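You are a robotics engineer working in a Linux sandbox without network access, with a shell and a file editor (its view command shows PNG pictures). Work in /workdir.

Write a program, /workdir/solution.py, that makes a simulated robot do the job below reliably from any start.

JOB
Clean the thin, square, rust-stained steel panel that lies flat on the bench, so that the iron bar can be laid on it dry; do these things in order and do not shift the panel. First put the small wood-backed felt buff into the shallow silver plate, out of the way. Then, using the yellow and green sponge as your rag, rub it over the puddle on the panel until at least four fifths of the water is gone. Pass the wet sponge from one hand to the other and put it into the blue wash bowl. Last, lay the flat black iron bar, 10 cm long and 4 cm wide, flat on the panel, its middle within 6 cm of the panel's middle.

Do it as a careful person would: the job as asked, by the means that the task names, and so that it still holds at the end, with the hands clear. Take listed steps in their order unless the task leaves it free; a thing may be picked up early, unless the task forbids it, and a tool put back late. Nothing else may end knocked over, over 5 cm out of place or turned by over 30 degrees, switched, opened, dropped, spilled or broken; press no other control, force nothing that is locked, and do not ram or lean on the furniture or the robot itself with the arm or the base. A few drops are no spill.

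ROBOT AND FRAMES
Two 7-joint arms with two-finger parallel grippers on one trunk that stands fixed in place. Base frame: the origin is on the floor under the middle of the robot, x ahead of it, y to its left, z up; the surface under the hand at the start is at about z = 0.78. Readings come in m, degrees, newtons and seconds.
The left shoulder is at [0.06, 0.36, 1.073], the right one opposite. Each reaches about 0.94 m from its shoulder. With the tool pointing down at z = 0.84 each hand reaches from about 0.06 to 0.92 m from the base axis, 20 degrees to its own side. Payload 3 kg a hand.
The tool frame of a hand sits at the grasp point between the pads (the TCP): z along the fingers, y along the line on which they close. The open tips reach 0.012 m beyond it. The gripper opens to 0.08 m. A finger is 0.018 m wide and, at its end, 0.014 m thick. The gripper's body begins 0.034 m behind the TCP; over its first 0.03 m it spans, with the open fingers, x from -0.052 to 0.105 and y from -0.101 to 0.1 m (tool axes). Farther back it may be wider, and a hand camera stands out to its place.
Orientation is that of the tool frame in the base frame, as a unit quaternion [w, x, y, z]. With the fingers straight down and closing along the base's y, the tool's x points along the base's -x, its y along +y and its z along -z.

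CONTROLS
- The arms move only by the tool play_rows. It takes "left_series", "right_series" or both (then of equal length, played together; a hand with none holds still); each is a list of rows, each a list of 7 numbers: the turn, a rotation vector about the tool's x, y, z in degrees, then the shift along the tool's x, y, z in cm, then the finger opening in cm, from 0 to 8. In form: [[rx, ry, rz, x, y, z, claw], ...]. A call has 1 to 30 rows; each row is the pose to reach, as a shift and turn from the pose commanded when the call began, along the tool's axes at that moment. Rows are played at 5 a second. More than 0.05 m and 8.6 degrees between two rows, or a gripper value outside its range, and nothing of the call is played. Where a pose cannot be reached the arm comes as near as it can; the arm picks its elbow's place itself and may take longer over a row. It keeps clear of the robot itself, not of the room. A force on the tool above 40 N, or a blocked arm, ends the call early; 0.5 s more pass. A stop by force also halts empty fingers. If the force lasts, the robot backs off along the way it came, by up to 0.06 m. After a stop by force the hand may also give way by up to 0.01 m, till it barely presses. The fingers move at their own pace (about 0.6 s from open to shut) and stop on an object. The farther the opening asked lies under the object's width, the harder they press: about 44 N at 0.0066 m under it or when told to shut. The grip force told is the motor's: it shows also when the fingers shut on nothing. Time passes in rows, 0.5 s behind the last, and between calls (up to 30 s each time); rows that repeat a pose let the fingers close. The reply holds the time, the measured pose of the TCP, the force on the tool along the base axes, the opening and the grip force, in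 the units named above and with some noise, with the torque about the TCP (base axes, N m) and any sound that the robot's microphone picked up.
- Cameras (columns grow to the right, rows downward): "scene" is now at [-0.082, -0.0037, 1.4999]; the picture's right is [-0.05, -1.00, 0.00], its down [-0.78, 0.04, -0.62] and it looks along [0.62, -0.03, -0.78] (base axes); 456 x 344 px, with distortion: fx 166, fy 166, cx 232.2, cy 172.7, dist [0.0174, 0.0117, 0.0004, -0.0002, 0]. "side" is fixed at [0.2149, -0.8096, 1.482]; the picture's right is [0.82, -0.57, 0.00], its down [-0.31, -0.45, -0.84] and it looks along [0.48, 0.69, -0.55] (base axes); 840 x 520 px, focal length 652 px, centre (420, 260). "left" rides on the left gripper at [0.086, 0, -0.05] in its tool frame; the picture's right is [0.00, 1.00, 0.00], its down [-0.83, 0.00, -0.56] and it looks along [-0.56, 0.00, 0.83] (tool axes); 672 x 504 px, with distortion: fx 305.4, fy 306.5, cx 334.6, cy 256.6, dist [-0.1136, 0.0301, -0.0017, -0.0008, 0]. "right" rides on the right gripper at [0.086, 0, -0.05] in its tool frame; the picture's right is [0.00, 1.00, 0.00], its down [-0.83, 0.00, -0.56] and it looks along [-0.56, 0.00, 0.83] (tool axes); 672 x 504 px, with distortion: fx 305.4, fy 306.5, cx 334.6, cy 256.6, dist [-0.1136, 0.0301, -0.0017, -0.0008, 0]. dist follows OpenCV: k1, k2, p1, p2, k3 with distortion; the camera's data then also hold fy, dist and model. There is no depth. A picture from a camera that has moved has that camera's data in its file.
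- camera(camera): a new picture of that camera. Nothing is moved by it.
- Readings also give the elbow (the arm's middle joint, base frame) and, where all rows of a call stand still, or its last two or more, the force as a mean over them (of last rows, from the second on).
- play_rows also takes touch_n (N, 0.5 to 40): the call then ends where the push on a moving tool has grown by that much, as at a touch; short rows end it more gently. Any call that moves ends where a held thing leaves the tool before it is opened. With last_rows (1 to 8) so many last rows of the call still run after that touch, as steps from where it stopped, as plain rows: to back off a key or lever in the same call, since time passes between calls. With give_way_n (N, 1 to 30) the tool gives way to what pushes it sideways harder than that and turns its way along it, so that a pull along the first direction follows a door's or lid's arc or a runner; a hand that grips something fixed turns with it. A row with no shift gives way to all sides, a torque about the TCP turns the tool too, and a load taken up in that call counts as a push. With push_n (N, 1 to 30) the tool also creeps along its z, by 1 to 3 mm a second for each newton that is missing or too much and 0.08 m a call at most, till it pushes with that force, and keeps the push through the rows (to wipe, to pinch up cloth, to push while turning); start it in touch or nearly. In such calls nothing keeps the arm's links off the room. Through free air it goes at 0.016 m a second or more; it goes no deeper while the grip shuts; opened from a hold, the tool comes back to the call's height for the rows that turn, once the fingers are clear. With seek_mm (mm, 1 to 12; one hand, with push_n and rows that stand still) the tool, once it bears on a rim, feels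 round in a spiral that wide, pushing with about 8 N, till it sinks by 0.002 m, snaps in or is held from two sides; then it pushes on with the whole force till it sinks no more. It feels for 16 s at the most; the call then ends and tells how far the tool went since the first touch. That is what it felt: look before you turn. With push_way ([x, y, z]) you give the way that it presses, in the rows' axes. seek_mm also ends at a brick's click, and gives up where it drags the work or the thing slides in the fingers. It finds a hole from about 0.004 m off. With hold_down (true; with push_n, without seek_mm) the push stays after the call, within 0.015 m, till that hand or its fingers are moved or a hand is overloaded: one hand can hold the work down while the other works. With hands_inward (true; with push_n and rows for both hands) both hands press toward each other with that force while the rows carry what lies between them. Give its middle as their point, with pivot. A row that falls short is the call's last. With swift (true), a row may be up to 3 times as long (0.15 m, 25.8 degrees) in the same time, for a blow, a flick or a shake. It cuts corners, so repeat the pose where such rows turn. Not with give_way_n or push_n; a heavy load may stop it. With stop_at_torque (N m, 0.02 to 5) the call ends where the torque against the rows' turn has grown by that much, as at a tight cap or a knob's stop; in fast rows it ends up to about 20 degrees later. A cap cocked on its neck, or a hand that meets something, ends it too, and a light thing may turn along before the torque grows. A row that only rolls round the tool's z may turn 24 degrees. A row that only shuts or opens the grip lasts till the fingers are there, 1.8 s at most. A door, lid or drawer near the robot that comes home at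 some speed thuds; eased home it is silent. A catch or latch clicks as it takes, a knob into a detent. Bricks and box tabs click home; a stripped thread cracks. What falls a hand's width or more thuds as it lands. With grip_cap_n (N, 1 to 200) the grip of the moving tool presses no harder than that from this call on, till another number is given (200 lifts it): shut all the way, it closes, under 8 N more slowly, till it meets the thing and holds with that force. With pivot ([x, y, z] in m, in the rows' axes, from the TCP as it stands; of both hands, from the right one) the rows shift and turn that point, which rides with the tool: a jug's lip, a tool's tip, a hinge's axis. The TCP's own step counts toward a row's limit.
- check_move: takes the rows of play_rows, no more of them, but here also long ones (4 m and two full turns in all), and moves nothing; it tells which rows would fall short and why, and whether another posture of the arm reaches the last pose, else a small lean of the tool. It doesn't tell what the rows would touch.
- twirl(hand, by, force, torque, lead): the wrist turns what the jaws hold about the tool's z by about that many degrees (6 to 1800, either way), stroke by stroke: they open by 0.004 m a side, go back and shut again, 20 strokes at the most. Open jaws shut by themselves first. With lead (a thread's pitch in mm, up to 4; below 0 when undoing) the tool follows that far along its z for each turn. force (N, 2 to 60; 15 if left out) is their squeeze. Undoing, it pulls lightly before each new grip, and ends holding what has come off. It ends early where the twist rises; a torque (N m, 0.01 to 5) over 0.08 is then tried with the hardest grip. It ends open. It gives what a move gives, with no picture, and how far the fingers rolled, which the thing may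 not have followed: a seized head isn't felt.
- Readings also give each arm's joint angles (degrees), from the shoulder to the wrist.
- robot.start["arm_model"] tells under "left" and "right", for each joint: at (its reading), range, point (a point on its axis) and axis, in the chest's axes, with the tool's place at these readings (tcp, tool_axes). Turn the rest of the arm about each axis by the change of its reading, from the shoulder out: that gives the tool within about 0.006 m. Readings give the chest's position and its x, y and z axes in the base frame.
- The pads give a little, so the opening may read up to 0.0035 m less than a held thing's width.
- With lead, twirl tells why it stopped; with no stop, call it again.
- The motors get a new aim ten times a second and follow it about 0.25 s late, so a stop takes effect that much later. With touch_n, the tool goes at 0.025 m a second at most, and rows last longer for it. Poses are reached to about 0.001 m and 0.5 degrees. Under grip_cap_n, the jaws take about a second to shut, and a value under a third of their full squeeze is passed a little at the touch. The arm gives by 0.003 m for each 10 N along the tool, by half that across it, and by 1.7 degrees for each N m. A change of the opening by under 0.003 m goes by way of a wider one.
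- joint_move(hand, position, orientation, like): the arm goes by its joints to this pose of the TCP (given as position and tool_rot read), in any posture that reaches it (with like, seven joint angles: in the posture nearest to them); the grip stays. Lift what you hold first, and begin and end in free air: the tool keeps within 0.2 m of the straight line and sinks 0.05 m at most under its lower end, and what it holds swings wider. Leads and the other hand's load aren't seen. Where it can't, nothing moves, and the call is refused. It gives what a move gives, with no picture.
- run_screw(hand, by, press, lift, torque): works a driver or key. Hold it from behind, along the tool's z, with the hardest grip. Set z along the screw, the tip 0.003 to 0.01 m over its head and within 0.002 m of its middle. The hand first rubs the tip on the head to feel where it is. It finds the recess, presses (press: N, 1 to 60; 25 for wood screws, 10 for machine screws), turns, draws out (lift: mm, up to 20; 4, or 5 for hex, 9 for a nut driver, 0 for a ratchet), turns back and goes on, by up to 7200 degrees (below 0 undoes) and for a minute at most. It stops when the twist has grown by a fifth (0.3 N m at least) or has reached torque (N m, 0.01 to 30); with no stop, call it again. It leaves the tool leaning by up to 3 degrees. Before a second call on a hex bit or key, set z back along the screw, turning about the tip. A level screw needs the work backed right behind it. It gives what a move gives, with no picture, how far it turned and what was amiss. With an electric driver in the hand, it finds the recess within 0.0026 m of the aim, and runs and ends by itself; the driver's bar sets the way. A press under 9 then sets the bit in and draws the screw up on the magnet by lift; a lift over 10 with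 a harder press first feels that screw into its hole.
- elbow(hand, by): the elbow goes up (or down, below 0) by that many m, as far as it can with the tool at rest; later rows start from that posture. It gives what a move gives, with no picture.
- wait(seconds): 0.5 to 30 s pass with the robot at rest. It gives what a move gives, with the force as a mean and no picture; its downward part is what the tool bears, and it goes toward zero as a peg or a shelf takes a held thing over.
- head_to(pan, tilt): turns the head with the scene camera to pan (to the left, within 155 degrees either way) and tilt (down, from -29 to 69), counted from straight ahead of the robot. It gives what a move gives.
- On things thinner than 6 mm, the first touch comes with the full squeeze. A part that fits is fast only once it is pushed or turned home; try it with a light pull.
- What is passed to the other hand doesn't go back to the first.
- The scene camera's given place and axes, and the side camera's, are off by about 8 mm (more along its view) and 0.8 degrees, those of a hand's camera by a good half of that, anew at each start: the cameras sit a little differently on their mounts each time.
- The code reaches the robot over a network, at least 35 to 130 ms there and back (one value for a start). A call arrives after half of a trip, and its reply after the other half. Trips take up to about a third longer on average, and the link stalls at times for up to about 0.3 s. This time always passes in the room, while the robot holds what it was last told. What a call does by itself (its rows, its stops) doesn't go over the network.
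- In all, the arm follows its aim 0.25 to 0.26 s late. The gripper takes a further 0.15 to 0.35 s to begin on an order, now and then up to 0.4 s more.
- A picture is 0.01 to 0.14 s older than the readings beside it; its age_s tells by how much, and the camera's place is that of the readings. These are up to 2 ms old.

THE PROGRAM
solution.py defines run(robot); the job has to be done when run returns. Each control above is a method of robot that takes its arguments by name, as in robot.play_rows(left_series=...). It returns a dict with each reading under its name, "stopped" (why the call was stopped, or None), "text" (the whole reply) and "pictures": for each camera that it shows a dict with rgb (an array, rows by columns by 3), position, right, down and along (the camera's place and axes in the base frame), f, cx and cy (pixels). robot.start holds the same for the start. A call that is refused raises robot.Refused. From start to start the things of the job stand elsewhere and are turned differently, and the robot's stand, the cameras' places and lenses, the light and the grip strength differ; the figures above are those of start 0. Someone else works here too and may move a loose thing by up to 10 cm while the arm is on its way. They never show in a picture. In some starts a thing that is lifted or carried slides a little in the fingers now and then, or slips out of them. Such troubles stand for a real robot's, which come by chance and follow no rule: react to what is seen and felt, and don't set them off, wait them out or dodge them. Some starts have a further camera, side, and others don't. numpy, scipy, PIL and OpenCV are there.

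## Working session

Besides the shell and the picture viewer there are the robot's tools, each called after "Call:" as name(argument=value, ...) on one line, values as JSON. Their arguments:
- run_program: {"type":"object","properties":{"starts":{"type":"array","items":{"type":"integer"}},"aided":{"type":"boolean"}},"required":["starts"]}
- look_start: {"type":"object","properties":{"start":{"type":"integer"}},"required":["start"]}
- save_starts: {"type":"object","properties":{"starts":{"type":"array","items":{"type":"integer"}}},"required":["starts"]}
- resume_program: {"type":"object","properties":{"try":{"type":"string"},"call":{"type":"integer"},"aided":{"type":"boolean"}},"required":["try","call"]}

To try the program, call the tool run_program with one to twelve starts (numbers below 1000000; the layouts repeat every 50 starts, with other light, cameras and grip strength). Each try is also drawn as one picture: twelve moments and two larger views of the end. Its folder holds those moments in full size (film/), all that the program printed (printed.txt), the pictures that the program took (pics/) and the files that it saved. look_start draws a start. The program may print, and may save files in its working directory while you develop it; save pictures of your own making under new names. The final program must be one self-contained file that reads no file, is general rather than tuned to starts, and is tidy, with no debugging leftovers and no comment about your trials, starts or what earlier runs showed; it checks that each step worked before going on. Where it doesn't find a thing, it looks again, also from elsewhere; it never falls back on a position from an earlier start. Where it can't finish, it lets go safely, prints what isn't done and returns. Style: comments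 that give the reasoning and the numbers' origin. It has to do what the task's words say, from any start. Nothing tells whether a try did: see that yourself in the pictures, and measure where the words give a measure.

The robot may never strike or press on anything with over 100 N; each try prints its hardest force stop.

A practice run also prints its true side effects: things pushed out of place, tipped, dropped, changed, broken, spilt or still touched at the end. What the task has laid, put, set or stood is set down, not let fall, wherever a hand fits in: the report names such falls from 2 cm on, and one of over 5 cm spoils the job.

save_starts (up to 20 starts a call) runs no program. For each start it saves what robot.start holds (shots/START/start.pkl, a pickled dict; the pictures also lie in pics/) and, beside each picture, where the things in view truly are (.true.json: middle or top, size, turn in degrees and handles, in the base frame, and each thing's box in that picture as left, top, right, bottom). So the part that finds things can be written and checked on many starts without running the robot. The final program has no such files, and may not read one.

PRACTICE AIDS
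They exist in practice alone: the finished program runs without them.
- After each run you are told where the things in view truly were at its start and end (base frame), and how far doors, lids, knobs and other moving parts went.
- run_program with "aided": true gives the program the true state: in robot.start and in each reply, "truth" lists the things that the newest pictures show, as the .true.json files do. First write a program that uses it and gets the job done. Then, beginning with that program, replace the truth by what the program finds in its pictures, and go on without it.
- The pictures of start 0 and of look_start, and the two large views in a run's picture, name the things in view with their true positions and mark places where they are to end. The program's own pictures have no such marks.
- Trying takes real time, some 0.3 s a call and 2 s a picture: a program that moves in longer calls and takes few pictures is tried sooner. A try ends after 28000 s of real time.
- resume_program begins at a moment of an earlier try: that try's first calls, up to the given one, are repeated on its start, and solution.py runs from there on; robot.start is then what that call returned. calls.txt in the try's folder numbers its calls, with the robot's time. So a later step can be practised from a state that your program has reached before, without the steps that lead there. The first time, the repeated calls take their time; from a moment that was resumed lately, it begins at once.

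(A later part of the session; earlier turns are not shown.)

```bash
cd /workdir && cat src/c_view.py
```

```text
# ---------------------------------------------------------------- seeing

class View:
    """One picture, with the parts that the robot itself hides marked as unseen."""

    GRID = 0.004        # cell of the coarse search; below every Kind.gap
    GOOD = 0.62         # share of full contrast that an outline needs to count as found
    SEEN = 0.55         # share of an outline that has to be in plain view

    def __init__(self, picture, hidden=()):
        self.eye = np.asarray(picture["position"], float)
        self.axes = np.array([picture["right"], picture["down"], picture["along"]], float)
        self.focal = np.array([picture["f"], picture.get("fy", picture["f"])])
        self.centre = np.array([picture["cx"], picture["cy"]])
        self.dist = np.asarray(picture.get("dist", np.zeros(5)), float)
        # The blur removes grain; the offset keeps the log quiet in the blacks.
        rgb = cv2.GaussianBlur(np.asarray(picture["rgb"], np.float32), (0, 0), 1.0) + 4
        blocked = np.zeros(rgb.shape[:2], np.uint8)
        for points in hidden:
            pixels = self.project(points)
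            pixels = pixels[np.isfinite(pixels[:, 0])]
            if len(pixels) > 2:
                cv2.fillConvexPoly(blocked, cv2.convexHull(pixels.astype(np.int32)), 1)
        self.unseen = np.where(blocked, np.nan, 0).astype(np.float32)
        ratios = np.log(rgb / self._bench_colour(rgb)).astype(np.float32)
        self.light = ratios.mean(axis=2)
        self.red = ratios[..., 0] - ratios[..., 1]
        self.blue = ratios[..., 2] - ratios[..., 1]

    def project(self, points):
        """Pixels of points (OpenCV's lens model); NaN for those far outside the view."""
        local = (points - self.eye) @ self.axes.T
        depth = np.where(local[..., 2] > 0.005, local[..., 2], np.nan)
        x, y = local[..., 0] / depth, local[..., 1] / depth
        k1, k2, p1, p2, k3 = self.dist
        r2 = x * x + y * y
        held = np.minimum(r2, 3.0)      # the polynomial only holds out to the picture's corners
        radial = 1 + held * (k1 + held * (k2 + held * k3))
        bent = np.stack([x * radial + 2 * p1 * x * y + p2 * (r2 + 2 * x * x),
                         y * radial + p1 * (r2 + 2 * y * y) + 2 * p2 * x * y], axis=-1)
        return np.where(r2[..., None] < 100, bent * self.focal + self.centre, np.nan)

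    @staticmethod
    def sample(image, pixels):
        pixels = np.nan_to_num(pixels, nan=-9.0).astype(np.float32)
        return cv2.remap(image, pixels, None, cv2.INTER_LINEAR, borderValue=(np.nan,) * 3)

    def from_above(self, image, xs, ys, z):
        """The image resampled on a level grid, indexed [x, y]; NaN where unseen."""
        grid = np.stack(np.meshgrid(xs, ys, [z], indexing="ij"), axis=-1)[:, :, 0]
        return self.sample(image, self.project(grid))

    def _bench_colour(self, rgb):
        """The bench is the bright, weakly coloured majority of the work area."""
        xs, ys = (np.arange(low, high, 0.01) for low, high in WORK_AREA)
        colours = self.from_above(rgb + self.unseen[..., None], xs, ys, BENCH_Z).reshape(-1, 3)
        colours = colours[np.isfinite(colours[:, 0])]
        if len(colours) < 20:
            colours = rgb.reshape(-1, 3)
        level = colours.mean(axis=1)
        bright = level >= 0.7 * np.percentile(level, 90)
        usable = bright & (colours.max(axis=1) < 254) & (colours.min(axis=1) > 0.75 * level)
        return np.median(colours[usable if usable.sum() > 20 else bright], axis=0)

    def maps(self, cue):
        """The cue as read inside an outline, where a wrong colour counts against it, and outside."""
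        rise, fits = cue(self)
        outer = rise.astype(np.float32) + self.unseen
        return np.where(fits, outer, outer - 50).astype(np.float32), outer

    def contrast(self, maps, vertices, gap):
        """How well a convex body's outline matches: (mean contrast, share of it in view)."""
        pixels = self.project(vertices)
        if not np.isfinite(pixels).all():
            return 0.0, 0.0
        hull = cv2.convexHull(pixels.astype(np.float32))[:, 0]
        points, normals = along_outline(hull, 72)
        reach = gap * self.focal[0] / np.linalg.norm(vertices.mean(axis=0) - self.eye)
        # Three distances give the score a peak, where one would give a plateau.
        offsets = np.maximum(reach * np.array([0.3, 0.6, 1.0]), 1.5)[:, None, None] * normals
        rise = self.sample(maps[0], points - offsets) - self.sample(maps[1], points + offsets)
        seen = np.isfinite(rise)
        if not seen.any():
            return 0.0, 0.0
        return float(np.clip(rise[seen], -0.3, 1).mean()), float(seen.mean())

    def merit(self, maps, vertices, gap):
        """Contrast with the unseen part taken as middling, so that a fit cannot hide in it."""
        mean, seen = self.contrast(maps, vertices, gap)
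        return mean * seen + 0.45 * (1 - seen)

    def _candidates(self, maps, kind, shape, foot_z):
        """The best few (x, y, yaw) for the shape's top face, from a search of the whole area."""
        cell = self.GRID * (2 if kind.gap > 0.01 else 1)
        pad = int((shape.length * 0.71 + kind.gap) / cell) + 2
        xs, ys = (np.arange(low - pad * cell, high + pad * cell, cell) for low, high in WORK_AREA)
        inner, outer = (self.from_above(m, xs, ys, foot_z + shape.height) for m in maps)
        rows, columns = len(xs) - 2 * pad, len(ys) - 2 * pad
        points, normals = along_outline(rounded_rectangle(shape.length, shape.width, shape.radius), 24)
        # One yaw step moves the shape's ends by about the gap.
        period = 90 if shape.length == shape.width else 180
        yaws = [0.0] if shape.is_round else np.arange(0, period, np.degrees(2.2 * kind.gap / shape.length))
        totals = np.zeros((len(yaws), rows, columns), np.float32)
        for total, yaw in zip(totals, yaws):
            spin = turn("z", yaw)[:2, :2].T
            ins, outs = (np.round((points + side * kind.gap * normals) @ spin / cell).astype(int) + pad
                         for side in (-1, 1))
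            for (i, j), (k, m) in zip(ins, outs):
                rise = inner[i:i + rows, j:j + columns] - outer[k:k + rows, m:m + columns]
                total += np.minimum(np.fmax(rise, 0), 1)
        best = totals.max(axis=0) / len(points)
        for _ in range(3):
            i, j = np.unravel_index(best.argmax(), best.shape)
            if best[i, j] < 0.3:
                return
            yield xs[i + pad], ys[j + pad], yaws[totals[:, i, j].argmax()]
            near = int(0.7 * shape.width / cell)
            best[max(i - near, 0):i + near + 1, max(j - near, 0):j + near + 1] = 0

    def _refine(self, maps, kind, shape, foot_z, guess):
        """Fit the whole outline in perspective.  The scale takes up the camera's error in range."""
        vertices = shape.vertices()
        z = foot_z + shape.height / 2

        def placed(p):
            return vertices * p[3] @ turn("z", p[2]).T + (p[0], p[1], z)

        def score(p):
            return self.merit(maps, placed(p), kind.gap) - 8 * (p[3] - 1) ** 2

        yaw_step = 0.0 if shape.is_round else np.degrees(2 * kind.gap / shape.length)
        p = climb(score, (*guess, 1.0), (kind.gap, kind.gap, yaw_step, 0.04))
        mean, seen = self.contrast(maps, placed(p), kind.gap)
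        if mean < self.GOOD or seen < self.SEEN:
            return None
        return Spot(kind, shape, np.array([p[0], p[1], z]), p[2], score(p))

    def find(self, kind, foot_z=BENCH_Z):
        """The best match for a thing whose foot is at foot_z, or None."""
        maps = self.maps(kind.cue)
        best = None
        for shape in kind.shapes:
            for guess in self._candidates(maps, kind, shape, foot_z):
                spot = self._refine(maps, kind, shape, foot_z, guess)
                # A tumbled shape has to fit clearly better than the usual one.
                if spot and (not best or spot.score > best.score + 0.05 * (shape != best.shape)):
                    best = spot
            if best and best.score > 0.85:
                break
        return best

    def water(self, panel):
        """The puddles, largest first, each as the (x, y) of its square millimetres; None if hidden.

        The dry steel is bluer where it is darker.  With that trend and the lighting's taken
        out it scatters by 0.02, while water is bluer by 0.14: the threshold lies halfway.
        """
        span = np.arange(-0.19, 0.19, 0.001)
        xs, ys = panel.middle[0] + span, panel.middle[1] + span
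        light, cool = (self.from_above(image + self.unseen, xs, ys, panel.top)
                       for image in (self.light, self.blue - self.red))
        grid = np.stack(np.meshgrid(xs, ys, indexing="ij"), axis=-1)
        on_panel = panel.outside(grid) < -0.012      # clear of the edge's colour fringe
        seen = on_panel & np.isfinite(light)
        if seen.sum() < 0.9 * on_panel.sum():
            return None
        u, v = ((grid - panel.middle[:2])[seen] / 0.13).T
        terms = np.c_[np.ones_like(u), light[seen], u, v, u * u, u * v, v * v]
        plain = np.ones(len(u), bool)
        for _ in range(5):      # robust fit: water and rust drop out as outliers
            excess = cool[seen] - terms @ np.linalg.lstsq(terms[plain], cool[seen][plain], rcond=None)[0]
            plain = abs(excess) < 3 * np.median(abs(excess[plain]))
        image = np.zeros(seen.shape, np.float32)
        image[seen] = excess
        wet = ndimage.binary_opening(cv2.medianBlur(image, 5) > 0.075, np.ones((4, 4)))
        # Rust that shows through the water leaves holes.
        labels, count = ndimage.label(ndimage.binary_fill_holes(ndimage.binary_closing(wet, np.ones((7, 7)))))
        return sorted((grid[labels == n + 1] for n in range(count)), key=len, reverse=True)
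```

```bash
cd /workdir && cat src/d_arms.py
```

```text
# ---------------------------------------------------------------- the arms

class Trouble(Exception):
    """An attempt went wrong; a fresh look and another attempt may mend it."""


class OutOfReach(Trouble):
    """No pose of this hand does what is wanted."""


HANDS = ("left", "right")
SIDE = {"left": 1.0, "right": -1.0}
OTHER = {"left": "right", "right": "left"}

# The gripper's measures, from the task (tool frame).
OPEN = 0.08
TIP = 0.012             # the tips reach this far beyond the TCP
PALM = 0.034            # the body begins this far behind it
BODY = box(np.linspace(-0.052, 0.052, 6), np.linspace(-0.101, 0.101, 11), (-PALM, -0.065, -0.1))
HAND_CAMERA = box((0.07, 0.088, 0.105), (-0.018, 0.0, 0.018), (-PALM, -0.065))
WRIST = box((-0.07, 0.07), (-0.07, 0.07), (-0.1, -0.3))

FREE_SPEED = 0.22       # m/s at the fastest; rows allow 0.25
LOADED_SPEED = 0.16
ROW_TIME = 0.2
ROW_TURN = 7.5          # rows allow 8.6 degrees
MOST_ROWS = 28          # of the 30 in a call, two are kept for coming to rest


def fingers(opening, margin=0.0):
    """Corner points of the two fingers, pad and root each, in the tool frame."""
    inner = opening / 2 - margin
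    xs = (-0.01 - margin, 0.01 + margin)
    return [part for side in (1, -1) for part in (
        box(xs, (side * inner, side * (opening / 2 + 0.015 + margin)), (-0.012, TIP + margin)),
        box(xs, (side * inner, side * (opening / 2 + 0.028 + margin)), (-0.045, -0.012)))]


def pointing_down(yaw, lean=0.0):
    """At yaw 0 the camera is on the robot's side; a lean points the fingers away from the camera."""
    return turn("z", yaw) @ np.diag([-1.0, 1.0, -1.0]) @ turn("y", -lean)


def swing_and_yaw(hand, rotation):
    """The tool's swing away from straight down and its yaw, unwrapped to suit the last joint."""
    axis = np.cross(-UP, rotation[:, 2])
    swing = axis / max(np.linalg.norm(axis), 1e-9) * np.arccos(np.clip(-rotation[2, 2], -1, 1))
    level = Rotation.from_rotvec(-swing).as_matrix() @ rotation @ pointing_down(0)
    lowest = -180 - 55 * SIDE[hand]     # the joint's range is centred about 55 degrees outward
    return swing, (np.degrees(np.arctan2(level[1, 0], level[0, 0])) - lowest) % 360 + lowest


@dataclass(frozen=True)
class Pose:
    position: np.ndarray
    rotation: np.ndarray

    def place(self, points):
        return points @ self.rotation.T + self.position

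    def shifted(self, by):
        return Pose(self.position + by, self.rotation)

    def at_height(self, z):
        return self.shifted((z - self.position[2]) * UP)

    def gap_to(self, other):
        """(distance, angle) between two poses."""
        angle = Rotation.from_matrix(self.rotation.T @ other.rotation).magnitude()
        return np.linalg.norm(self.position - other.position), np.degrees(angle)


def between(hand, start, end, shares):
    """Poses on the straight way.  Swing and yaw are blended apart, so the wrist never winds up."""
    (swing0, yaw0), (swing1, yaw1) = (swing_and_yaw(hand, p.rotation) for p in (start, end))
    return [Pose(start.position + s * (end.position - start.position),
                 Rotation.from_rotvec(swing0 + s * (swing1 - swing0)).as_matrix()
                 @ pointing_down(yaw0 + s * (yaw1 - yaw0))) for s in shares]


def strain(hand, pose):
    """How hard a pose is for the arm: near 0 if easy, infinite if out of reach.

    From the arm's model: the wrist lies 0.207 behind the TCP and 0.088 off the tool's axis,
    upper arm and forearm span 0.719 at most, and the last joint turns from -209 to 119.
    """
    to_shoulder = (0.06, 0.36 * SIDE[hand], 1.073) - (pose.position - 0.207 * pose.rotation[:, 2])
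    axial = to_shoulder @ pose.rotation[:, 2]
    span = np.hypot(axial, np.linalg.norm(to_shoulder - axial * pose.rotation[:, 2]) - 0.088)
    bearing = np.degrees(np.arctan2(-to_shoulder[1], -to_shoulder[0]))
    last_joint = SIDE[hand] * (swing_and_yaw(hand, pose.rotation)[1] - bearing)
    if span > 0.71 or not -190 < last_joint < 105:
        return np.inf
    return 15 * max(span - 0.68, 0.25 - span, 0) + 0.3 * ((last_joint + 10) / 110) ** 2


@dataclass(frozen=True)
class Hold:
    """A thing in the fingers: a block in the tool frame, tilted about the closing axis."""
    kind: Kind
    size: np.ndarray
    middle: np.ndarray
    tilt: float

    def corners(self, margin=0.0):
        return box(*np.outer(self.size / 2 + margin, (-1, 1))) @ turn("y", self.tilt).T + self.middle

    def pose_for(self, middle, yaw):
        """The hand's pose that has the thing level, with its middle at that point."""
        rotation = pointing_down(yaw, self.tilt)
        return Pose(middle - rotation @ self.middle, rotation)


class Arms:
    """Moves in the base frame; each one checks that it arrived and that the load is still held."""

    def __init__(self, robot):
        self.robot = robot
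        self.reading = robot.start
        self.asked = {hand: OPEN for hand in HANDS}
        self.holds = {hand: None for hand in HANDS}

    def pose(self, hand):
        w, *xyz = self.reading[hand + "_tool_rot"]
        return Pose(np.array(self.reading[hand + "_position"], float),
                    Rotation.from_quat([*xyz, w]).as_matrix())

    def opening(self, hand):
        return self.reading[hand + "_grip_width"]

    def grips(self, hand, hold):
        """Rigid things keep the fingers apart.  The sponge, held at a set opening, pushes back by 5 N."""
        if hold.kind is SPONGE:
            return self.reading[hand + "_grip_force"] > 1.5
        return self.opening(hand) > 0.6 * hold.size[1]

    def _rows(self, hand, poses):
        now = self.pose(hand)
        return {hand + "_series": [
            [*Rotation.from_matrix(now.rotation.T @ pose.rotation).as_rotvec(degrees=True).tolist(),
             *(100 * now.rotation.T @ (pose.position - now.position)).tolist(),
             100 * self.asked[hand]] for pose in poses]}

    def _play(self, hand, poses, **options):
        """One call.  Returns whether it was ended by a force on the tool."""
        try:
            self.reading = self.robot.play_rows(**self._rows(hand, poses), **options)
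        except self.robot.Refused as refusal:
            raise Trouble(f"a move was refused: {refusal}") from refusal
        for holder, hold in self.holds.items():
            if hold and not self.grips(holder, hold):
                self.holds[holder] = None
                raise Trouble(f"the {hold.kind.name} is no longer in the {holder} hand")
        why = self.reading["stopped"] or ""
        return "force" in why or "block" in why

    def can_reach(self, hand, poses):
        """Ask the robot itself, which also knows its elbows and its own body."""
        way = []
        for start, end in zip([self.pose(hand), *poses], poses):
            way += between(hand, start, end, (1 / 3, 2 / 3, 1))
        try:
            return "fall short" not in self.robot.check_move(**self._rows(hand, way))["text"]
        except self.robot.Refused:
            return False

    def move(self, hand, target):
        """Straight through free air, easing in and out."""
        speed = LOADED_SPEED if self.holds[hand] else FREE_SPEED
        for _ in range(4):
            start = self.pose(hand)
            distance, angle = start.gap_to(target)
            if distance < 0.001 and angle < 0.5:
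                return
            probes = between(hand, start, target, np.linspace(0, 1, 9))
            angle = 8 * max(a.gap_to(b)[1] for a, b in zip(probes, probes[1:]))
            # The eased way is 1.5 times faster in its middle than on average.
            rows = int(1.5 * max(distance / (speed * ROW_TIME), angle / ROW_TURN)) + 2
            calls = -(-rows // MOST_ROWS)
            time = np.linspace(0, 1, -(-rows // calls) + 1)[1:]
            way = between(hand, start, target, time * time * (3 - 2 * time) / calls)
            if self._play(hand, way + way[-1:]):
                raise Trouble(f"the {hand} hand met something on its way")
            distance, angle = self.pose(hand).gap_to(target)
            if distance < 0.006 and angle < 2:
                return
        raise Trouble(f"the {hand} hand fell short of a pose")

    def feel(self, hand, target, force, gently=0.015):
        """Go straight toward target until the tool meets that force.  Returns whether it did.

        A stop takes effect 0.25 s late, so the last stretch (gently) goes at only 1 cm/s.
        """
        start = self.pose(hand)
        total = max(start.gap_to(target)[0], 1e-6)
        left = np.r_[np.arange(total, gently, -0.005)[1:], np.arange(min(gently, total), 0, -0.002), 0.0]
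        way = between(hand, start, target, 1 - left / total)
        for first in range(0, len(way), MOST_ROWS):
            if self._play(hand, way[first:first + MOST_ROWS], touch_n=force):
                return True
        return False

    def slide(self, hand, shifts, force):
        """Pass through level shifts from the present pose at 6 cm/s, pressing down with that force."""
        origin, way = self.pose(hand), []
        for start, end in zip([np.zeros(3), *shifts], shifts):
            count = int(np.linalg.norm(end - start) / (0.06 * ROW_TIME)) + 1
            way += list(np.linspace(start, end, count + 1)[1:])
        for first in range(0, len(way), MOST_ROWS):
            level = origin.at_height(self.pose(hand).position[2])
            if self._play(hand, [level.shifted(s) for s in way[first:first + MOST_ROWS]], push_n=force):
                raise Trouble(f"the {hand} hand caught on something while rubbing")

    def take(self, hand, hold):
        """Shut on a thing.  The sponge is only pinched to two thirds, so as not to wring it out."""
        self.asked[hand] = 0.65 * hold.size[1] if hold.kind is SPONGE else 0.0
        self._play(hand, [self.pose(hand)] * 3)
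        if not self.grips(hand, hold):
            raise Trouble(f"the {hand} hand missed the {hold.kind.name}")
        self.holds[hand] = hold

    def release(self, hand, opening=OPEN):
        self.holds[hand] = None
        if self.asked[hand] != opening:
            self.asked[hand] = opening
            self._play(hand, [self.pose(hand)] * 2)

    def view(self, hand, see_held=False):
        """A picture from that hand.  The margins of what is hidden cover the camera's 5 mm error."""
        own, other = self.pose(hand), self.pose(OTHER[hand])
        hidden = [own.place(part) for part in fingers(self.opening(hand), 0.004)]
        if see_held:
            hidden += [other.place(part) for part in fingers(self.opening(OTHER[hand]), 0.001)]
        else:
            hidden += [other.place(part) for part in (BODY, HAND_CAMERA, WRIST)]
            hidden += [self.pose(holder).place(hold.corners(0.006))
                       for holder, hold in self.holds.items() if hold]
        return View(self.robot.camera(camera=hand)["pictures"][hand], hidden)
```

```bash
cd /workdir && cat src/e_job.py
```

```text
# ---------------------------------------------------------------- the job

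SAFE_Z = BENCH_Z + 0.15     # an empty hand passes over the bowl, the tallest of the things, at 0.09
LIFT = 0.05                 # loads travel this low, so that one that slips does not fall far
ATTEMPTS = 6

# (x, outward y, z, yaw) to look from.  The first is the hand's place of rest: out of the other
# hand's way, and the two cameras together see the whole work area.
LOOKOUTS = ((0.38, 0.30, 1.20, 0), (0.46, 0.16, 1.08, 0), (0.50, 0.42, 1.08, 0), (0.62, 0.22, 1.15, 20))

# The hands meet above the bench's front, nearly face to face, with their cameras on top.
MEETING = np.array([0.46, 0.05, BENCH_Z + 0.16])
SLANT = 25      # by this much they miss facing each other; the sponge then hangs at that slant


def lookout(hand, number):
    x, y, z, yaw = LOOKOUTS[number]
    return Pose(np.array([x, y * SIDE[hand], z]), pointing_down(-yaw * SIDE[hand]))


@dataclass(frozen=True)
class Grasp:
    """A way to take a thing from above, relative to the thing."""
    yaw: float      # 0 or 180: the fingers shut across its width; 90 or 270: along its length
    lean: float
    offset: float   # how far its middle lies toward the camera from the TCP

    def plan(self, spot):
        """The hand's pose at the grasp, and how the thing will then lie in it."""
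        shape = spot.shape
        rotation = pointing_down(spot.yaw + self.yaw, self.lean)
        # The pads take the top 2 cm of a thing, but the tips stay 2.5 mm above its foot.
        tips = TIP * np.cos(np.radians(self.lean)) + 0.009 * abs(np.sin(np.radians(self.lean)))
        z = max(spot.top - 0.01, spot.top - shape.height + tips + 0.0025)
        pose = Pose(spot.middle - self.offset * pointing_down(spot.yaw + self.yaw)[:, 0], rotation).at_height(z)
        sides = (shape.width, shape.length) if self.yaw % 180 else (shape.length, shape.width)
        return pose, Hold(spot.kind, np.array([*sides, shape.height]),
                          rotation.T @ (spot.middle - pose.position), self.lean)


class Job:
    def __init__(self, robot):
        self.arms = Arms(robot)
        self.known = {}         # Kind -> Spot where it was last seen
        self.first_water = 0    # square millimetres of water before any rubbing
        self.rubbed = False
        self.passed = False     # whether the right hand has had the sponge from the left

    # ---- looking

    def survey(self, *needed):
        """Look over the bench with both hands, from further places until all needed things are seen."""
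        for hand in HANDS:
            self.rest(hand)
        views = [self.arms.view(hand) for hand in HANDS]
        fresh = set()
        for kind in KINDS:
            spots = [(spot.score - 0.4 * np.linalg.norm(spot.middle - view.eye), spot)
                     for view in views if (spot := self.find(view, kind))]
            if spots:       # of two good sightings the nearer is the more exact
                self.known[kind] = max(spots, key=lambda pair: pair[0])[1]
                fresh.add(kind)
        for kind in set(needed) - fresh:
            self.search(kind, HANDS)

    def find(self, view, kind):
        return view.find(kind)

    def glance(self, hand, kind):
        """Look from where the hand is.  The bowl is kept up to date too, as the tall obstacle."""
        view = self.arms.view(hand)
        spot = self.find(view, kind)
        if spot:
            self.known[kind] = spot
        if kind is not BOWL and (bowl := view.find(BOWL)):
            self.known[BOWL] = bowl
        return spot

    def search(self, kind, hands):
        for number, hand in itertools.product(range(len(LOOKOUTS)), hands):
            if self.arms.holds[hand]:
                continue
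            self.travel(hand, lookout(hand, number))
            spot = self.glance(hand, kind)
            self.rest(hand)
            if spot:
                return spot
        raise Trouble(f"the {kind.name} is nowhere to be seen")

    def look_for(self, hand, kind):
        """Look from here, then from higher up, then with the other hand."""
        if spot := self.glance(hand, kind):
            return spot
        here = self.arms.pose(hand)
        higher = here.at_height(max(here.position[2] + 0.08, SAFE_Z + 0.06))
        if strain(hand, higher) < np.inf:
            self.arms.move(hand, higher)
        if spot := self.glance(hand, kind) or self.glance(OTHER[hand], kind):
            return spot
        raise Trouble(f"the {kind.name} is not where it was")

    # ---- planning

    def clearance(self, hand, pose, hold=None, ignore=()):
        """Room between the hand with its load and the things that stand up from the bench."""
        parts = [BODY, HAND_CAMERA, *fingers(hold.size[1] if hold else OPEN)]
        points = pose.place(np.vstack(parts + ([hold.corners()] if hold else [])))
        skipped = {PANEL, *ignore, *(held.kind for held in (hold, *self.arms.holds.values()) if held)}
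        return min((spot.clearance(points) for kind, spot in self.known.items() if kind not in skipped),
                   default=1.0)

    def cost(self, hand, pose, hold=None, ignore=()):
        """How unwelcome a pose is; infinite if it is out of reach or collides."""
        body = pose.place(np.vstack([BODY, HAND_CAMERA]))
        room = self.clearance(hand, pose, hold, ignore)
        # The boxes of the hand's model are about a centimetre too large at their corners.
        if room < -0.01 or body[:, 2].min() < BENCH_Z + 0.008:
            return np.inf
        # Clutter stands at the back of the bench: there the hand turns its thin side to it.
        return strain(hand, pose) + 60 * max(0.025 - room, 0) + 8 * max(body[:, 0].max() - 0.8, 0)

    def choose(self, hand, options):
        """Of (cost, pose, answer) triples, the answer of the cheapest that the arm can come down to."""
        for cost, pose, answer in sorted(options, key=lambda option: option[0])[:12]:
            if cost < np.inf and self.arms.can_reach(hand, [pose.at_height(SAFE_Z), pose]):
                return answer
        raise OutOfReach(f"the {hand} hand cannot get there")

    def placings(self, hand, hold, place, ignore):
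        """(cost, pose, yaw) for each way round to stand a held thing on the point place."""
        now = swing_and_yaw(hand, self.arms.pose(hand).rotation)[1]
        options = []
        for yaw in range(0, 360, 15):
            pose = hold.pose_for(place + hold.size[2] / 2 * UP, yaw)
            turning = abs(swing_and_yaw(hand, pose.rotation)[1] - now) / 180
            options.append((self.cost(hand, pose, hold, ignore) + 0.2 * turning, pose, yaw))
        return options

    def choose_grasp(self, hand, spot, place, ignore):
        """The best grasp that also lets this hand stand the thing on the point place (if given)."""
        # The sponge is held a little off its middle, to leave an end free for the other hand.
        offsets = {SPONGE: (0.008,), BAR: (0.0, 0.012, -0.012)}.get(spot.kind, (0.0,))
        yaws = (0, 180, 90, 270) if spot.shape.length < OPEN - 0.02 else (0, 180)
        options, onward = [], {}
        for yaw, lean, offset in itertools.product(yaws, (0, 10, 18, -10, -20), offsets):
            grasp = Grasp(yaw, lean, offset)
            pose, hold = grasp.plan(spot)
            cost = (self.cost(hand, pose, ignore=(spot.kind,)) + abs(lean) / 40
                    + 0.25 * bool(yaw % 180) + 30 * abs(offset))
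            if place is not None and cost < np.inf:
                if lean not in onward:
                    onward[lean] = min(option[0] for option in self.placings(hand, hold, place, ignore))
                cost += onward[lean]
            options.append((cost, pose, grasp))
        return self.choose(hand, options)

    def free_place(self, hands, near):
        """A point on the bare front of the bench, near the given (x, y), that those hands reach."""
        held = {hold.kind for hold in self.arms.holds.values() if hold}

        def worth(place):
            if any(strain(hand, Pose(place + 0.02 * UP, pointing_down(0))) > 0.3 for hand in hands):
                return -np.inf
            # A thing needs 0.07 round its middle, and the hand's body 0.05 more next to the bowl.
            room = min((spot.outside(place) - 0.05 * (kind is BOWL)
                        for kind, spot in self.known.items() if kind not in held), default=1.0)
            return 5 * min(room, 0.07) - np.linalg.norm(place[:2] - near)

        return max(box(np.arange(0.43, 0.66, 0.02), np.arange(-0.42, 0.43, 0.02), [BENCH_Z]), key=worth)

    # ---- moving

    def travel(self, hand, target):
        """Up, across above all the things, and down; small corrections go directly."""
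        here = self.arms.pose(hand)
        if np.linalg.norm((here.position - target.position)[:2]) > 0.025 or here.gap_to(target)[1] > 12:
            for pose in (here, target):
                if pose.position[2] < SAFE_Z - 0.01:
                    self.arms.move(hand, pose.at_height(SAFE_Z))
        self.arms.move(hand, target)

    def rest(self, hand):
        """Take an empty hand to its place of rest."""
        if not self.arms.holds[hand]:
            self.arms.release(hand)
            if self.arms.pose(hand).gap_to(lookout(hand, 0))[0] > 0.01:
                self.travel(hand, lookout(hand, 0))

    def carry(self, hand, target):
        """Carry a load low over the bench, round the things in the way or else over them."""
        here, hold = self.arms.pose(hand), self.arms.holds[hand]
        halfway = between(hand, here, target, [0.5])[0]
        across = np.cross(UP, target.position - here.position)
        across /= max(np.linalg.norm(across), 1e-6)
        needed = min(0.015, *(self.clearance(hand, pose, hold) - 0.002 for pose in (here, target)))
        for side in (0, 0.05, -0.05, 0.1, -0.1):
            stops = [halfway.shifted(side * across), target] if side else [target]
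            way = [pose for start, end in zip([here, *stops], stops)
                   for pose in between(hand, start, end, np.linspace(0, 1, 12))]
            if all(self.clearance(hand, pose, hold) >= needed for pose in way) and (
                    not side or stops[0].position[0] > 0.4 and strain(hand, stops[0]) < 1):
                for stop in stops:
                    self.arms.move(hand, stop)
                return
        self.travel(hand, target)

    def pick(self, hand, kind, place=None, ignore=()):
        """Take a thing and lift it.  It may be moved meanwhile, so it is seen last from just above."""
        spot, near = self.known[kind], False
        grasp = self.choose_grasp(hand, spot, place, ignore)
        for _ in range(8):
            pose, hold = grasp.plan(spot)
            self.travel(hand, pose.at_height(spot.top + TIP + 0.025 if near else SAFE_Z))
            seen = self.look_for(hand, kind)
            twist = (seen.yaw - spot.yaw + 90) % 180 - 90
            steady = seen.apart(spot) < 0.025 and abs(twist) < 12 and seen.shape == spot.shape
            spot = replace(seen, yaw=spot.yaw + twist)
            if steady and near:
                break
            if not steady:
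                grasp = self.choose_grasp(hand, spot, place, ignore)
            near = steady
        else:
            raise Trouble(f"the {kind.name} is seen at another place each time")
        pose, hold = grasp.plan(spot)
        self.arms.move(hand, pose.at_height(spot.top + TIP + 0.012))
        if self.arms.feel(hand, pose, 3, gently=0.008):
            if self.arms.pose(hand).position[2] > pose.position[2] + 0.004:
                raise Trouble(f"a finger came down on something beside or on the {kind.name}")
            self.arms.move(hand, self.arms.pose(hand).shifted(0.002 * UP))      # off the bench again
        self.arms.take(hand, hold)
        self.arms.move(hand, pose.shifted(LIFT * UP))

    def bring(self, hand, place, ignore=(), height=LIFT):
        """Carry the load to above the point place.  Returns the pose that would stand it there."""
        hold = self.arms.holds[hand]
        pose = self.choose(hand, [(cost, pose, pose) for cost, pose, _ in self.placings(hand, hold, place, ignore)])
        self.carry(hand, pose.shifted(height * UP))
        return pose

    def bring_to(self, hand, kind, rise, height):
        """Carry the load to above a thing's middle, following the thing if it was moved meanwhile."""
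        for _ in range(4):
            aim = self.known[kind]
            pose = self.bring(hand, np.r_[aim.middle[:2], BENCH_Z + rise], (kind,), height)
            seen = self.look_for(hand, kind)
            if seen.apart(aim) < 0.025:
                return pose.shifted(np.r_[(seen.middle - aim.middle)[:2], 0])
        raise Trouble(f"the {kind.name} is seen at another place each time")

    def set_down(self, hand, pose, force=3):
        """Lower the load until it bears, let go and rise.  It may sit higher or lower in the fingers by now."""
        hold = self.arms.holds[hand]
        self.arms.move(hand, pose.shifted(0.035 * UP))
        if not self.arms.feel(hand, pose.shifted(-0.012 * UP), force, gently=0.022):
            raise Trouble(f"nothing bears the {hold.kind.name} where it was to stand")
        # The fingers open only by a little at first, which keeps them off the plate's rim.
        self.arms.release(hand, min(hold.size[1] + 0.025, OPEN))
        self.arms.move(hand, self.arms.pose(hand).at_height(SAFE_Z))
        self.arms.release(hand)

    def set_aside(self, hand):
        """Stand a load on the bare bench."""
        place = self.free_place([hand], self.arms.pose(hand).position[:2])
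        self.set_down(hand, self.bring(hand, place))

    def fetch(self, hand, kind, place, ignore=()):
        """Pick a thing for the point place.  If it lies too far off, the other hand brings it nearer."""
        try:
            self.pick(hand, kind, place, ignore)
        except OutOfReach:
            if self.arms.holds[hand] or (kind is SPONGE and self.passed):
                raise
            self.rest(hand)
            helper = OTHER[hand]
            between_hands = self.free_place(HANDS, self.known[kind].middle[:2])
            self.pick(helper, kind, between_hands)
            self.set_down(helper, self.bring(helper, between_hands))
            self.survey(kind)
            self.pick(hand, kind, place, ignore)

    def lies_in(self, kind, holder, within):
        return self.known[kind].apart(self.known[holder]) < within

    # ---- the steps; each returns whether it has seen its aim reached

    def stow_buff(self):
        if not self.arms.holds["left"]:
            self.survey(BUFF, PLATE)
            # The plate's flat floor is 0.09 across and 3 mm above the bench.
            if self.lies_in(BUFF, PLATE, 0.035):
                return True
            self.fetch("left", BUFF, np.r_[self.known[PLATE].middle[:2], BENCH_Z + 0.003], (PLATE,))
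        self.set_down("left", self.bring_to("left", PLATE, 0.003, height=0.085))
        self.look_for("left", PLATE)
        self.look_for("left", BUFF)
        return self.lies_in(BUFF, PLATE, 0.035)

    def inspect_panel(self):
        """The puddles on the panel, seen from close by with the right hand's camera."""
        if self.arms.holds["left"]:
            self.bring("left", self.free_place(["left"], (0.48, self.known[PANEL].middle[1] + 0.32)))
        for shift in ((-0.07, -0.08, 0.26), (-0.1, -0.12, 0.34), (-0.03, -0.02, 0.36)):
            self.travel("right", Pose(self.known[PANEL].middle + shift, pointing_down(0)))
            view = self.arms.view("right")
            if panel := view.find(PANEL):
                self.known[PANEL] = panel
                if (puddles := view.water(panel)) is not None:
                    self.rest("right")
                    return puddles
        raise Trouble("the panel cannot be seen whole")

    def rub(self, wet):
        """Set the sponge on a puddle's middle and rub to and fro over all of it."""
        middle = np.r_[wet.mean(axis=0), self.known[PANEL].top]
        hold = self.arms.holds["left"]
        # The hand needs room and reach at the strokes' ends too.
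        ends = box((-0.025, 0.025), (-0.025, 0.025), [0])
        pose = self.choose("left", [
            (cost + max(self.cost("left", pose.shifted(end), hold) for end in ends), pose, pose)
            for cost, pose, _ in self.placings("left", hold, middle, ())])
        # Strokes go the way the fingers shut, where they back the sponge and it cannot tip.
        stroke = pose.rotation[:, 1]
        lane = np.cross(UP, stroke)
        along, across = ((wet - middle[:2]) @ axis[:2] for axis in (stroke, lane))
        strokes = (min(along.min(), -0.02), max(along.max(), 0.02))
        # Lanes lie a third of the sponge's length apart at most, and it overhangs the outer ones.
        low, high = min(across.min() + 0.02, -0.008), max(across.max() - 0.02, 0.008)
        shifts = [offset * lane + end * stroke
                  for offset in np.linspace(low, high, int((high - low) / 0.03) + 2)
                  for end in (*strokes, *strokes)]
        self.carry("left", pose.shifted(0.03 * UP))
        if not self.arms.feel("left", pose.shifted(-0.01 * UP), 2, gently=0.018):
            raise Trouble("the sponge did not meet the panel")
        # 3 N drags the 0.8 kg panel with less than the bench's friction holds.
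        self.arms.slide("left", shifts, 3)
        self.rubbed = True
        self.arms.move("left", self.arms.pose("left").shifted(LIFT * UP))

    def dry_panel(self):
        if not self.arms.holds["left"]:
            self.survey(SPONGE, PANEL)
            self.fetch("left", SPONGE, self.known[PANEL].middle)
        for _ in range(4):
            puddles = self.inspect_panel()
            area = sum(map(len, puddles))
            if not self.rubbed:
                self.first_water = max(self.first_water, area)
            print(f"water on the panel: {area / 100:.1f} of {self.first_water / 100:.1f} cm2")
            # The task allows a fifth to stay; area is not quite volume, so a tenth is asked here.
            if self.rubbed and area <= 0.1 * self.first_water:
                return True
            # Where no water shows, the panel's middle is rubbed widely all the same.
            self.rub(puddles[0] if puddles else
                     self.known[PANEL].middle[:2] + box((-0.05, 0.05), (-0.05, 0.05), [0])[:, :2])
        return False

    def sponge_in_hand(self):
        """How the sponge now lies in the left hand, from both cameras: it may have slid or tipped."""
        hold, pose = self.arms.holds["left"], self.arms.pose("left")
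        views = [self.arms.view(hand, see_held=True) for hand in HANDS]
        maps = [view.maps(SPONGE.cue) for view in views]
        vertices = Shape(*hold.size, radius=0.008).vertices()

        def moved(p):
            return replace(hold, middle=hold.middle + (p[0], 0, p[1]), tilt=hold.tilt + p[2])

        def score(p):
            points = pose.place(vertices @ turn("y", moved(p).tilt).T + moved(p).middle)
            merit = np.mean([view.merit(m, points, SPONGE.gap) for view, m in zip(views, maps)])
            return merit - 0.02 * np.sum(np.square(p / (0.02, 0.012, 25)))      # small slides are likelier

        guesses = box(np.linspace(-0.024, 0.024, 7), (-0.008, 0, 0.008, 0.016), (-30, -15, 0, 15, 30))
        return moved(climb(score, max(guesses, key=score), (0.004, 0.004, 7)))

    def pass_sponge(self):
        """The right hand takes the sponge's free end from the far side, across the same two faces.

        The gripper is wider than the bowl.  Held by one end and slanting down, the sponge
        reaches the water while the gripper's body is still above the rim.
        """
        if not self.arms.holds["left"]:
            self.survey(SPONGE)
            self.fetch("left", SPONGE, None)
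        self.rest("right")
        giver = Pose(MEETING, turn("x", SLANT / 2 - 90) @ pointing_down(90))
        facing = giver.rotation @ turn("y", SLANT) @ np.diag([1.0, -1.0, -1.0])
        self.arms.move("left", self.arms.pose("left").at_height(MEETING[2]))
        self.arms.move("left", giver)

        def taker(hold):
            # 18 mm in from the end, 9 mm in from the far face, and clear of the left's 18 mm wide pads.
            point = hold.middle + turn("y", hold.tilt) @ (hold.size[0] / 2 - 0.018, 0, hold.size[2] / 2 - 0.009)
            point[0] = max(point[0], 0.029)
            return Pose(self.arms.pose("left").place(point), facing)

        self.arms.move("right", taker(self.arms.holds["left"]).shifted(-0.1 * facing[:, 2]))
        hold = self.sponge_in_hand()
        pose = taker(hold)
        self.arms.move("right", pose.shifted(-0.035 * facing[:, 2]))
        if self.arms.feel("right", pose, 4, gently=0.0):
            raise Trouble("the right hand bumped into the sponge")
        giver = self.arms.pose("left")
        length = facing.T @ giver.rotation @ turn("y", hold.tilt)[:, 0]
        self.arms.take("right", replace(hold, middle=facing.T @ (giver.place(hold.middle) - pose.position),
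                                        tilt=np.degrees(np.arctan2(-length[2], length[0]))))
        self.arms.release("left")
        self.passed = True
        self.arms.move("left", giver.shifted(-0.1 * giver.rotation[:, 2]))
        self.rest("left")
        return True

    def bowl_sponge(self):
        if not self.arms.holds["right"]:
            self.survey(SPONGE, BOWL)
            if self.lies_in(SPONGE, BOWL, 0.08):
                return True
            self.fetch("right", SPONGE, None)
        hold = self.arms.holds["right"]

        def over(bowl, yaw):
            # The hand is upright and as low as it can be, its body 5 mm above the rim.
            rotation = pointing_down(yaw)
            return Pose(bowl.middle - rotation @ hold.middle, rotation).at_height(bowl.top - PALM + 0.005)

        for _ in range(4):
            aim = self.known[BOWL]
            yaw = self.choose("right", [(self.cost("right", over(aim, yaw), hold, (BOWL,)), over(aim, yaw), yaw)
                                        for yaw in range(0, 360, 15)])
            self.travel("right", over(aim, yaw).at_height(aim.top + 0.13))
            bowl = self.look_for("right", BOWL)
            if bowl.apart(aim) < 0.025:
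                break
        else:
            raise Trouble("the bowl is seen at another place each time")
        pose = over(bowl, yaw)
        self.arms.move("right", pose.at_height(bowl.top + 0.06))
        if self.arms.feel("right", pose, 3, gently=0.01) and self.arms.pose("right").position[2] > bowl.top:
            raise Trouble("the sponge met something above the bowl")
        self.arms.release("right")
        self.arms.move("right", pose.at_height(bowl.top + 0.13))
        self.look_for("right", BOWL)
        self.look_for("right", SPONGE)
        return self.lies_in(SPONGE, BOWL, 0.08)

    def lay_bar(self):
        if not self.arms.holds["right"]:
            self.survey(BAR, PANEL)
            if self.lies_in(BAR, PANEL, 0.04):
                return True
            self.fetch("right", BAR, self.known[PANEL].middle)
        pose = self.bring("right", self.known[PANEL].middle)
        # 8 N is enough to turn a bar that has tipped in the fingers flat again before they open.
        self.set_down("right", pose, force=8)
        self.arms.view("right")
        self.rest("right")
        self.arms.view("right")
        self.arms.view("left")
        return True

    def recover(self):
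        """After a trouble: empty hands open, back out along their fingers and go to rest."""
        for hand in HANDS:
            if not self.arms.holds[hand]:
                self.arms.release(hand)
                here = self.arms.pose(hand)
                if here.rotation[2, 2] > -0.7:      # it lies on its side, facing the other hand
                    self.arms.move(hand, here.shifted(-0.1 * here.rotation[:, 2]))
        for hand in HANDS:
            self.rest(hand)

    def attempt(self, step):
        for _ in range(ATTEMPTS):
            try:
                if step():
                    return True
            except Trouble as trouble:
                print(f"trouble: {trouble}")
                try:
                    self.recover()
                except Trouble as further:
                    print(f"trouble: {further}")
        return False


def run(robot):
    job = Job(robot)
    steps = [("put the buff into the plate", job.stow_buff),
             ("wipe up the puddle", job.dry_panel),
             ("pass the sponge to the other hand", job.pass_sponge),
             ("put the sponge into the bowl", job.bowl_sponge),
             ("lay the bar on the panel", job.lay_bar)]
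    while steps and job.attempt(steps[0][1]):
        print("done:", steps.pop(0)[0])
    for hand in HANDS:
        try:
            if job.arms.holds[hand]:
                job.set_aside(hand)
            job.rest(hand)
        except Trouble as trouble:
            print(f"trouble: {trouble}")
    for name, _ in steps:
        print("NOT DONE:", name)
```

```bash
cd /workdir && cat src/z_debug.py; cat vis.py; cat ev.py; cat mont.py; cat tt.py
```

```text
# ---- development harness
import pickle as _pk, time as _time
_N={'panel':'steel heat plate','buff':'felt buff','plate':'silver offering plate','sponge':'sponge','bowl':'wash bowl','bar':'flat iron bar'}
_LOG=[]; _REC=[]; _S={'truth':{}}
def _truth(r):
    for t in r.get('truth',[]) or []: _S['truth'][t['name']]=t
class _Spy:
    def __init__(s,r): s.r=r; s.start=r.start; s.Refused=r.Refused; _truth(r.start); _S['t']=0
    def play_rows(s,**k):
        r=s.r.play_rows(**k); _truth(r); h='left' if 'left_series' in k else 'right'; _S['t']=r['time']
        _LOG.append(f"{r['time']} {h} n{len(k[h+'_series'])} {[(a,b) for a,b in k.items() if 'series' not in a]} {r[h+'_position']} F{r[h+'_force']} w{r[h+'_grip_width']} g{r[h+'_grip_force']} j{[round(a) for a in r[h+'_joint angles']]} {r['stopped'] or ''} {[(a,b) for a,b in r.items() if not a.startswith(('left','right','chest','head','stopped')) and a not in('text','time','truth','pictures')] or ''}")
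        return r
    def check_move(s,**k):
        r=s.r.check_move(**k); _LOG.append('   check '+r['text'][:200]); return r
    def camera(s,camera):
        r=s.r.camera(camera=camera); _truth(r); _S['cam']=camera; return r
_vi=View.__init__
def _init(self,picture,hidden=()):
    _vi(self,picture,hidden); self.n=len(_REC)
    _REC.append(dict(pos=np.array(picture['position']),hidden=hidden,truth=dict(_S['truth']),cam=_S['cam'],t=_S['t'],asked=[]))
View.__init__=_init
_vf=View.find
def _find(self,kind,*a,**k):
    sp=_vf(self,kind,*a,**k); t=_S['truth'].get(_N.get(kind.name)); _REC[self.n]['asked'].append(kind.name)
    if sp: _LOG.append(f"   see#{self.n} {_REC[self.n]['cam']} {kind.name} {sp.middle.round(3)} yaw {sp.yaw:.0f} sc {sp.score:.2f} sh{kind.shapes.index(sp.shape)} d {np.linalg.norm(sp.middle-self.eye):.2f}"+(f" ERR {((sp.middle[:2]-t['centre'][:2])*1000).round()}" if t else ''))
    else: _LOG.append(f"   see#{self.n} {_REC[self.n]['cam']} {kind.name} none")
    return sp
View.find=_find
_sh=Job.sponge_in_hand
def _sih(self):
    h0=self.arms.holds['left']; h=_sh(self); p=self.arms.pose('left'); t=_S['truth'].get('sponge')
    _LOG.append(f"   inhand nominal {(h0.middle*1000).round()} {h0.tilt} fit {(h.middle*1000).round()} {h.tilt:.0f}"+(f" true {(p.rotation.T@(np.array(t['centre'])-p.position)*1000).round()}" if t else '')); return h
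Job.sponge_in_hand=_sih
_print=print
def print(*a):
    _LOG.append('>>> '+' '.join(map(str,a))); _print(_S['t'],*a)
_run=run
def run(robot):
    try: _run(_Spy(robot))
    finally:
        open('log.txt','w').write('\n'.join(_LOG)+'\n'); _pk.dump(_REC,open('rec.pkl','wb'))
import numpy as np, cv2, pickle, json
from tt import truth
def project(p,P):
    P=np.asarray(P,float); d=P-np.asarray(p['position'])
    x=d@np.asarray(p['right']);y=d@np.asarray(p['down']);z=d@np.asarray(p['along'])
    x=x/z;y=y/z
    k1,k2,p1,p2,k3=p.get('dist',np.zeros(5))
    r2=x*x+y*y; g=1+k1*r2+k2*r2*r2+k3*r2**3
    u=x*g+2*p1*x*y+p2*(r2+2*x*x); v=y*g+p1*(r2+2*y*y)+2*p2*x*y
    return np.stack([u*p['f']+p['cx'],v*p.get('fy',p['f'])+p['cy']],-1)
def ortho(p,c,half,z,res=0.001):
    n=int(2*half/res); a=(np.arange(n)-(n-1)/2)*res
    X,Y=np.meshgrid(c[0]-a,c[1]-a,indexing='ij')
    uv=project(p,np.stack([X,Y,np.full_like(X,z)],-1)).astype(np.float32)
    return cv2.remap(p['rgb'],uv[...,0],uv[...,1],cv2.INTER_CUBIC)
def load(s): return pickle.load(open(f'shots/{s}/start.pkl','rb'))
def montage(ims,cols,path):
    h=max(i.shape[0] for i in ims);w=max(i.shape[1] for i in ims)
    rows=(len(ims)+cols-1)//cols
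    M=np.zeros((rows*h,cols*w,3),np.uint8)
    for k,i in enumerate(ims):
        if i.ndim==2: i=np.dstack([i]*3)
        M[k//cols*h:k//cols*h+i.shape[0],k%cols*w:k%cols*w+i.shape[1]]=i
    cv2.imwrite(path,M[...,::-1])
def loadpic(base):
    p=json.load(open(base+'.json')); p={k:(np.array(v) if isinstance(v,list) else v) for k,v in p.items()}
    p['rgb']=cv2.imread(base+'.png')[...,::-1].copy(); return p
import time,sys
from vis import load,truth,project
from per import *
N={'panel':'steel heat plate','buff':'felt buff','plate':'silver offering plate','sponge':'sponge','bowl':'wash bowl','bar':'flat iron bar'}
def tyaw(t):
    if 'corners' in t:
        C=np.array(t['corners']); e1=C[1]-C[0]; e2=C[2]-C[1]; L=e1 if np.linalg.norm(e1[:2])>np.linalg.norm(e2[:2]) else e2
        return np.degrees(np.arctan2(L[1],L[0]))
    return t['yaw']+(90 if t['name']=='flat iron bar' else 0)
if __name__=='__main__':
  res={k:[] for k in N}; tm={k:0 for k in N}
  for s in range(20):
    st=load(s);T=truth(s)
    for c in('left','right'):
        p=st['pictures'][c]; P=np.array(st[c+'_position']); R=np.diag([-1.,1,-1])
        hid=[box((-.015,.015),(sg*.035,sg*.06),(-.015,.017))@R.T+P for sg in(1,-1)]+[box((-.017,.017),(sg*.04,sg*.075),(-.045,-.005))@R.T+P for sg in(1,-1)]
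        v=View(p,hid)
        for k in KINDS:
            t0=time.time(); sp=v.find(k); tm[k.name]+=time.time()-t0
            t=T[N[k.name]]; uv=project(p,np.array(t['centre'])); inv=25<uv[0]<647 and 20<uv[1]<480
            if sp is None:
                if inv: print(s,c,k.name,'MISSED',uv.round())
                continue
            e=(sp.middle[:2]-t['centre'][:2])*1000; per=90 if k is PANEL else 180
            ey=0 if sp.shape.is_round else (sp.yaw-tyaw(t)+per/2)%per-per/2
            if np.linalg.norm(e)>16 or abs(ey)>8 or sp.shape!=k.shapes[0]: print(s,c,k.name,'BAD',e.round(),round(ey),round(sp.score,2),sp.middle.round(2),k.shapes.index(sp.shape),inv)
            else: res[k.name].append([*e,ey,sp.score])
  np.set_printoptions(precision=2,suppress=True)
  for k,r in res.items():
    r=np.array(r); print(k,len(r),'mean',r.mean(0),'sd',r.std(0),'minscore',r[:,3].min().round(2),'t',round(tm[k]/40,2))
import sys,glob
from vis import *
d=sys.argv[1]; sc=float(sys.argv[2]); pats=sys.argv[3:] or ['*']
fs=sorted({f for p in pats for f in glob.glob(f'{d}/pics/{p}.png') if '/000_' not in f})
ims=[]
for f in fs:
    im=cv2.imread(f)[...,::-1]; im=cv2.resize(im,(int(672*sc),int(672*sc*im.shape[0]/im.shape[1])),interpolation=cv2.INTER_AREA).copy()
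    cv2.putText(im,f.split('/')[-1][:-4],(3,14),0,.5,(255,0,0),1); ims.append(im)
montage(ims,int(2020/(672*sc)),'/tmp/a.png')
import json,glob,sys,pickle,os
def truth(s):
    T={}
    for f in glob.glob(f'shots/{s}/pics/*.true.json'):
        for t in json.load(open(f))['things']: T[t['name']]=t
    return T
if __name__=='__main__':
  for s in sorted(int(x) for x in os.listdir('shots')):
    T=truth(s); st=pickle.load(open(f'shots/{s}/start.pkl','rb'))
    print(s,st['left_position'],st['right_position'],st['left_tool_rot'],st['chest position'],st['head pan, tilt'],list(st['pictures']))
    for n,t in sorted(T.items()): print('    ',n,t['centre'],t.get('size'),t.get('yaw'),t.get('foot_top_z'),t.get('corners',''),t.get('top_z',''))
```

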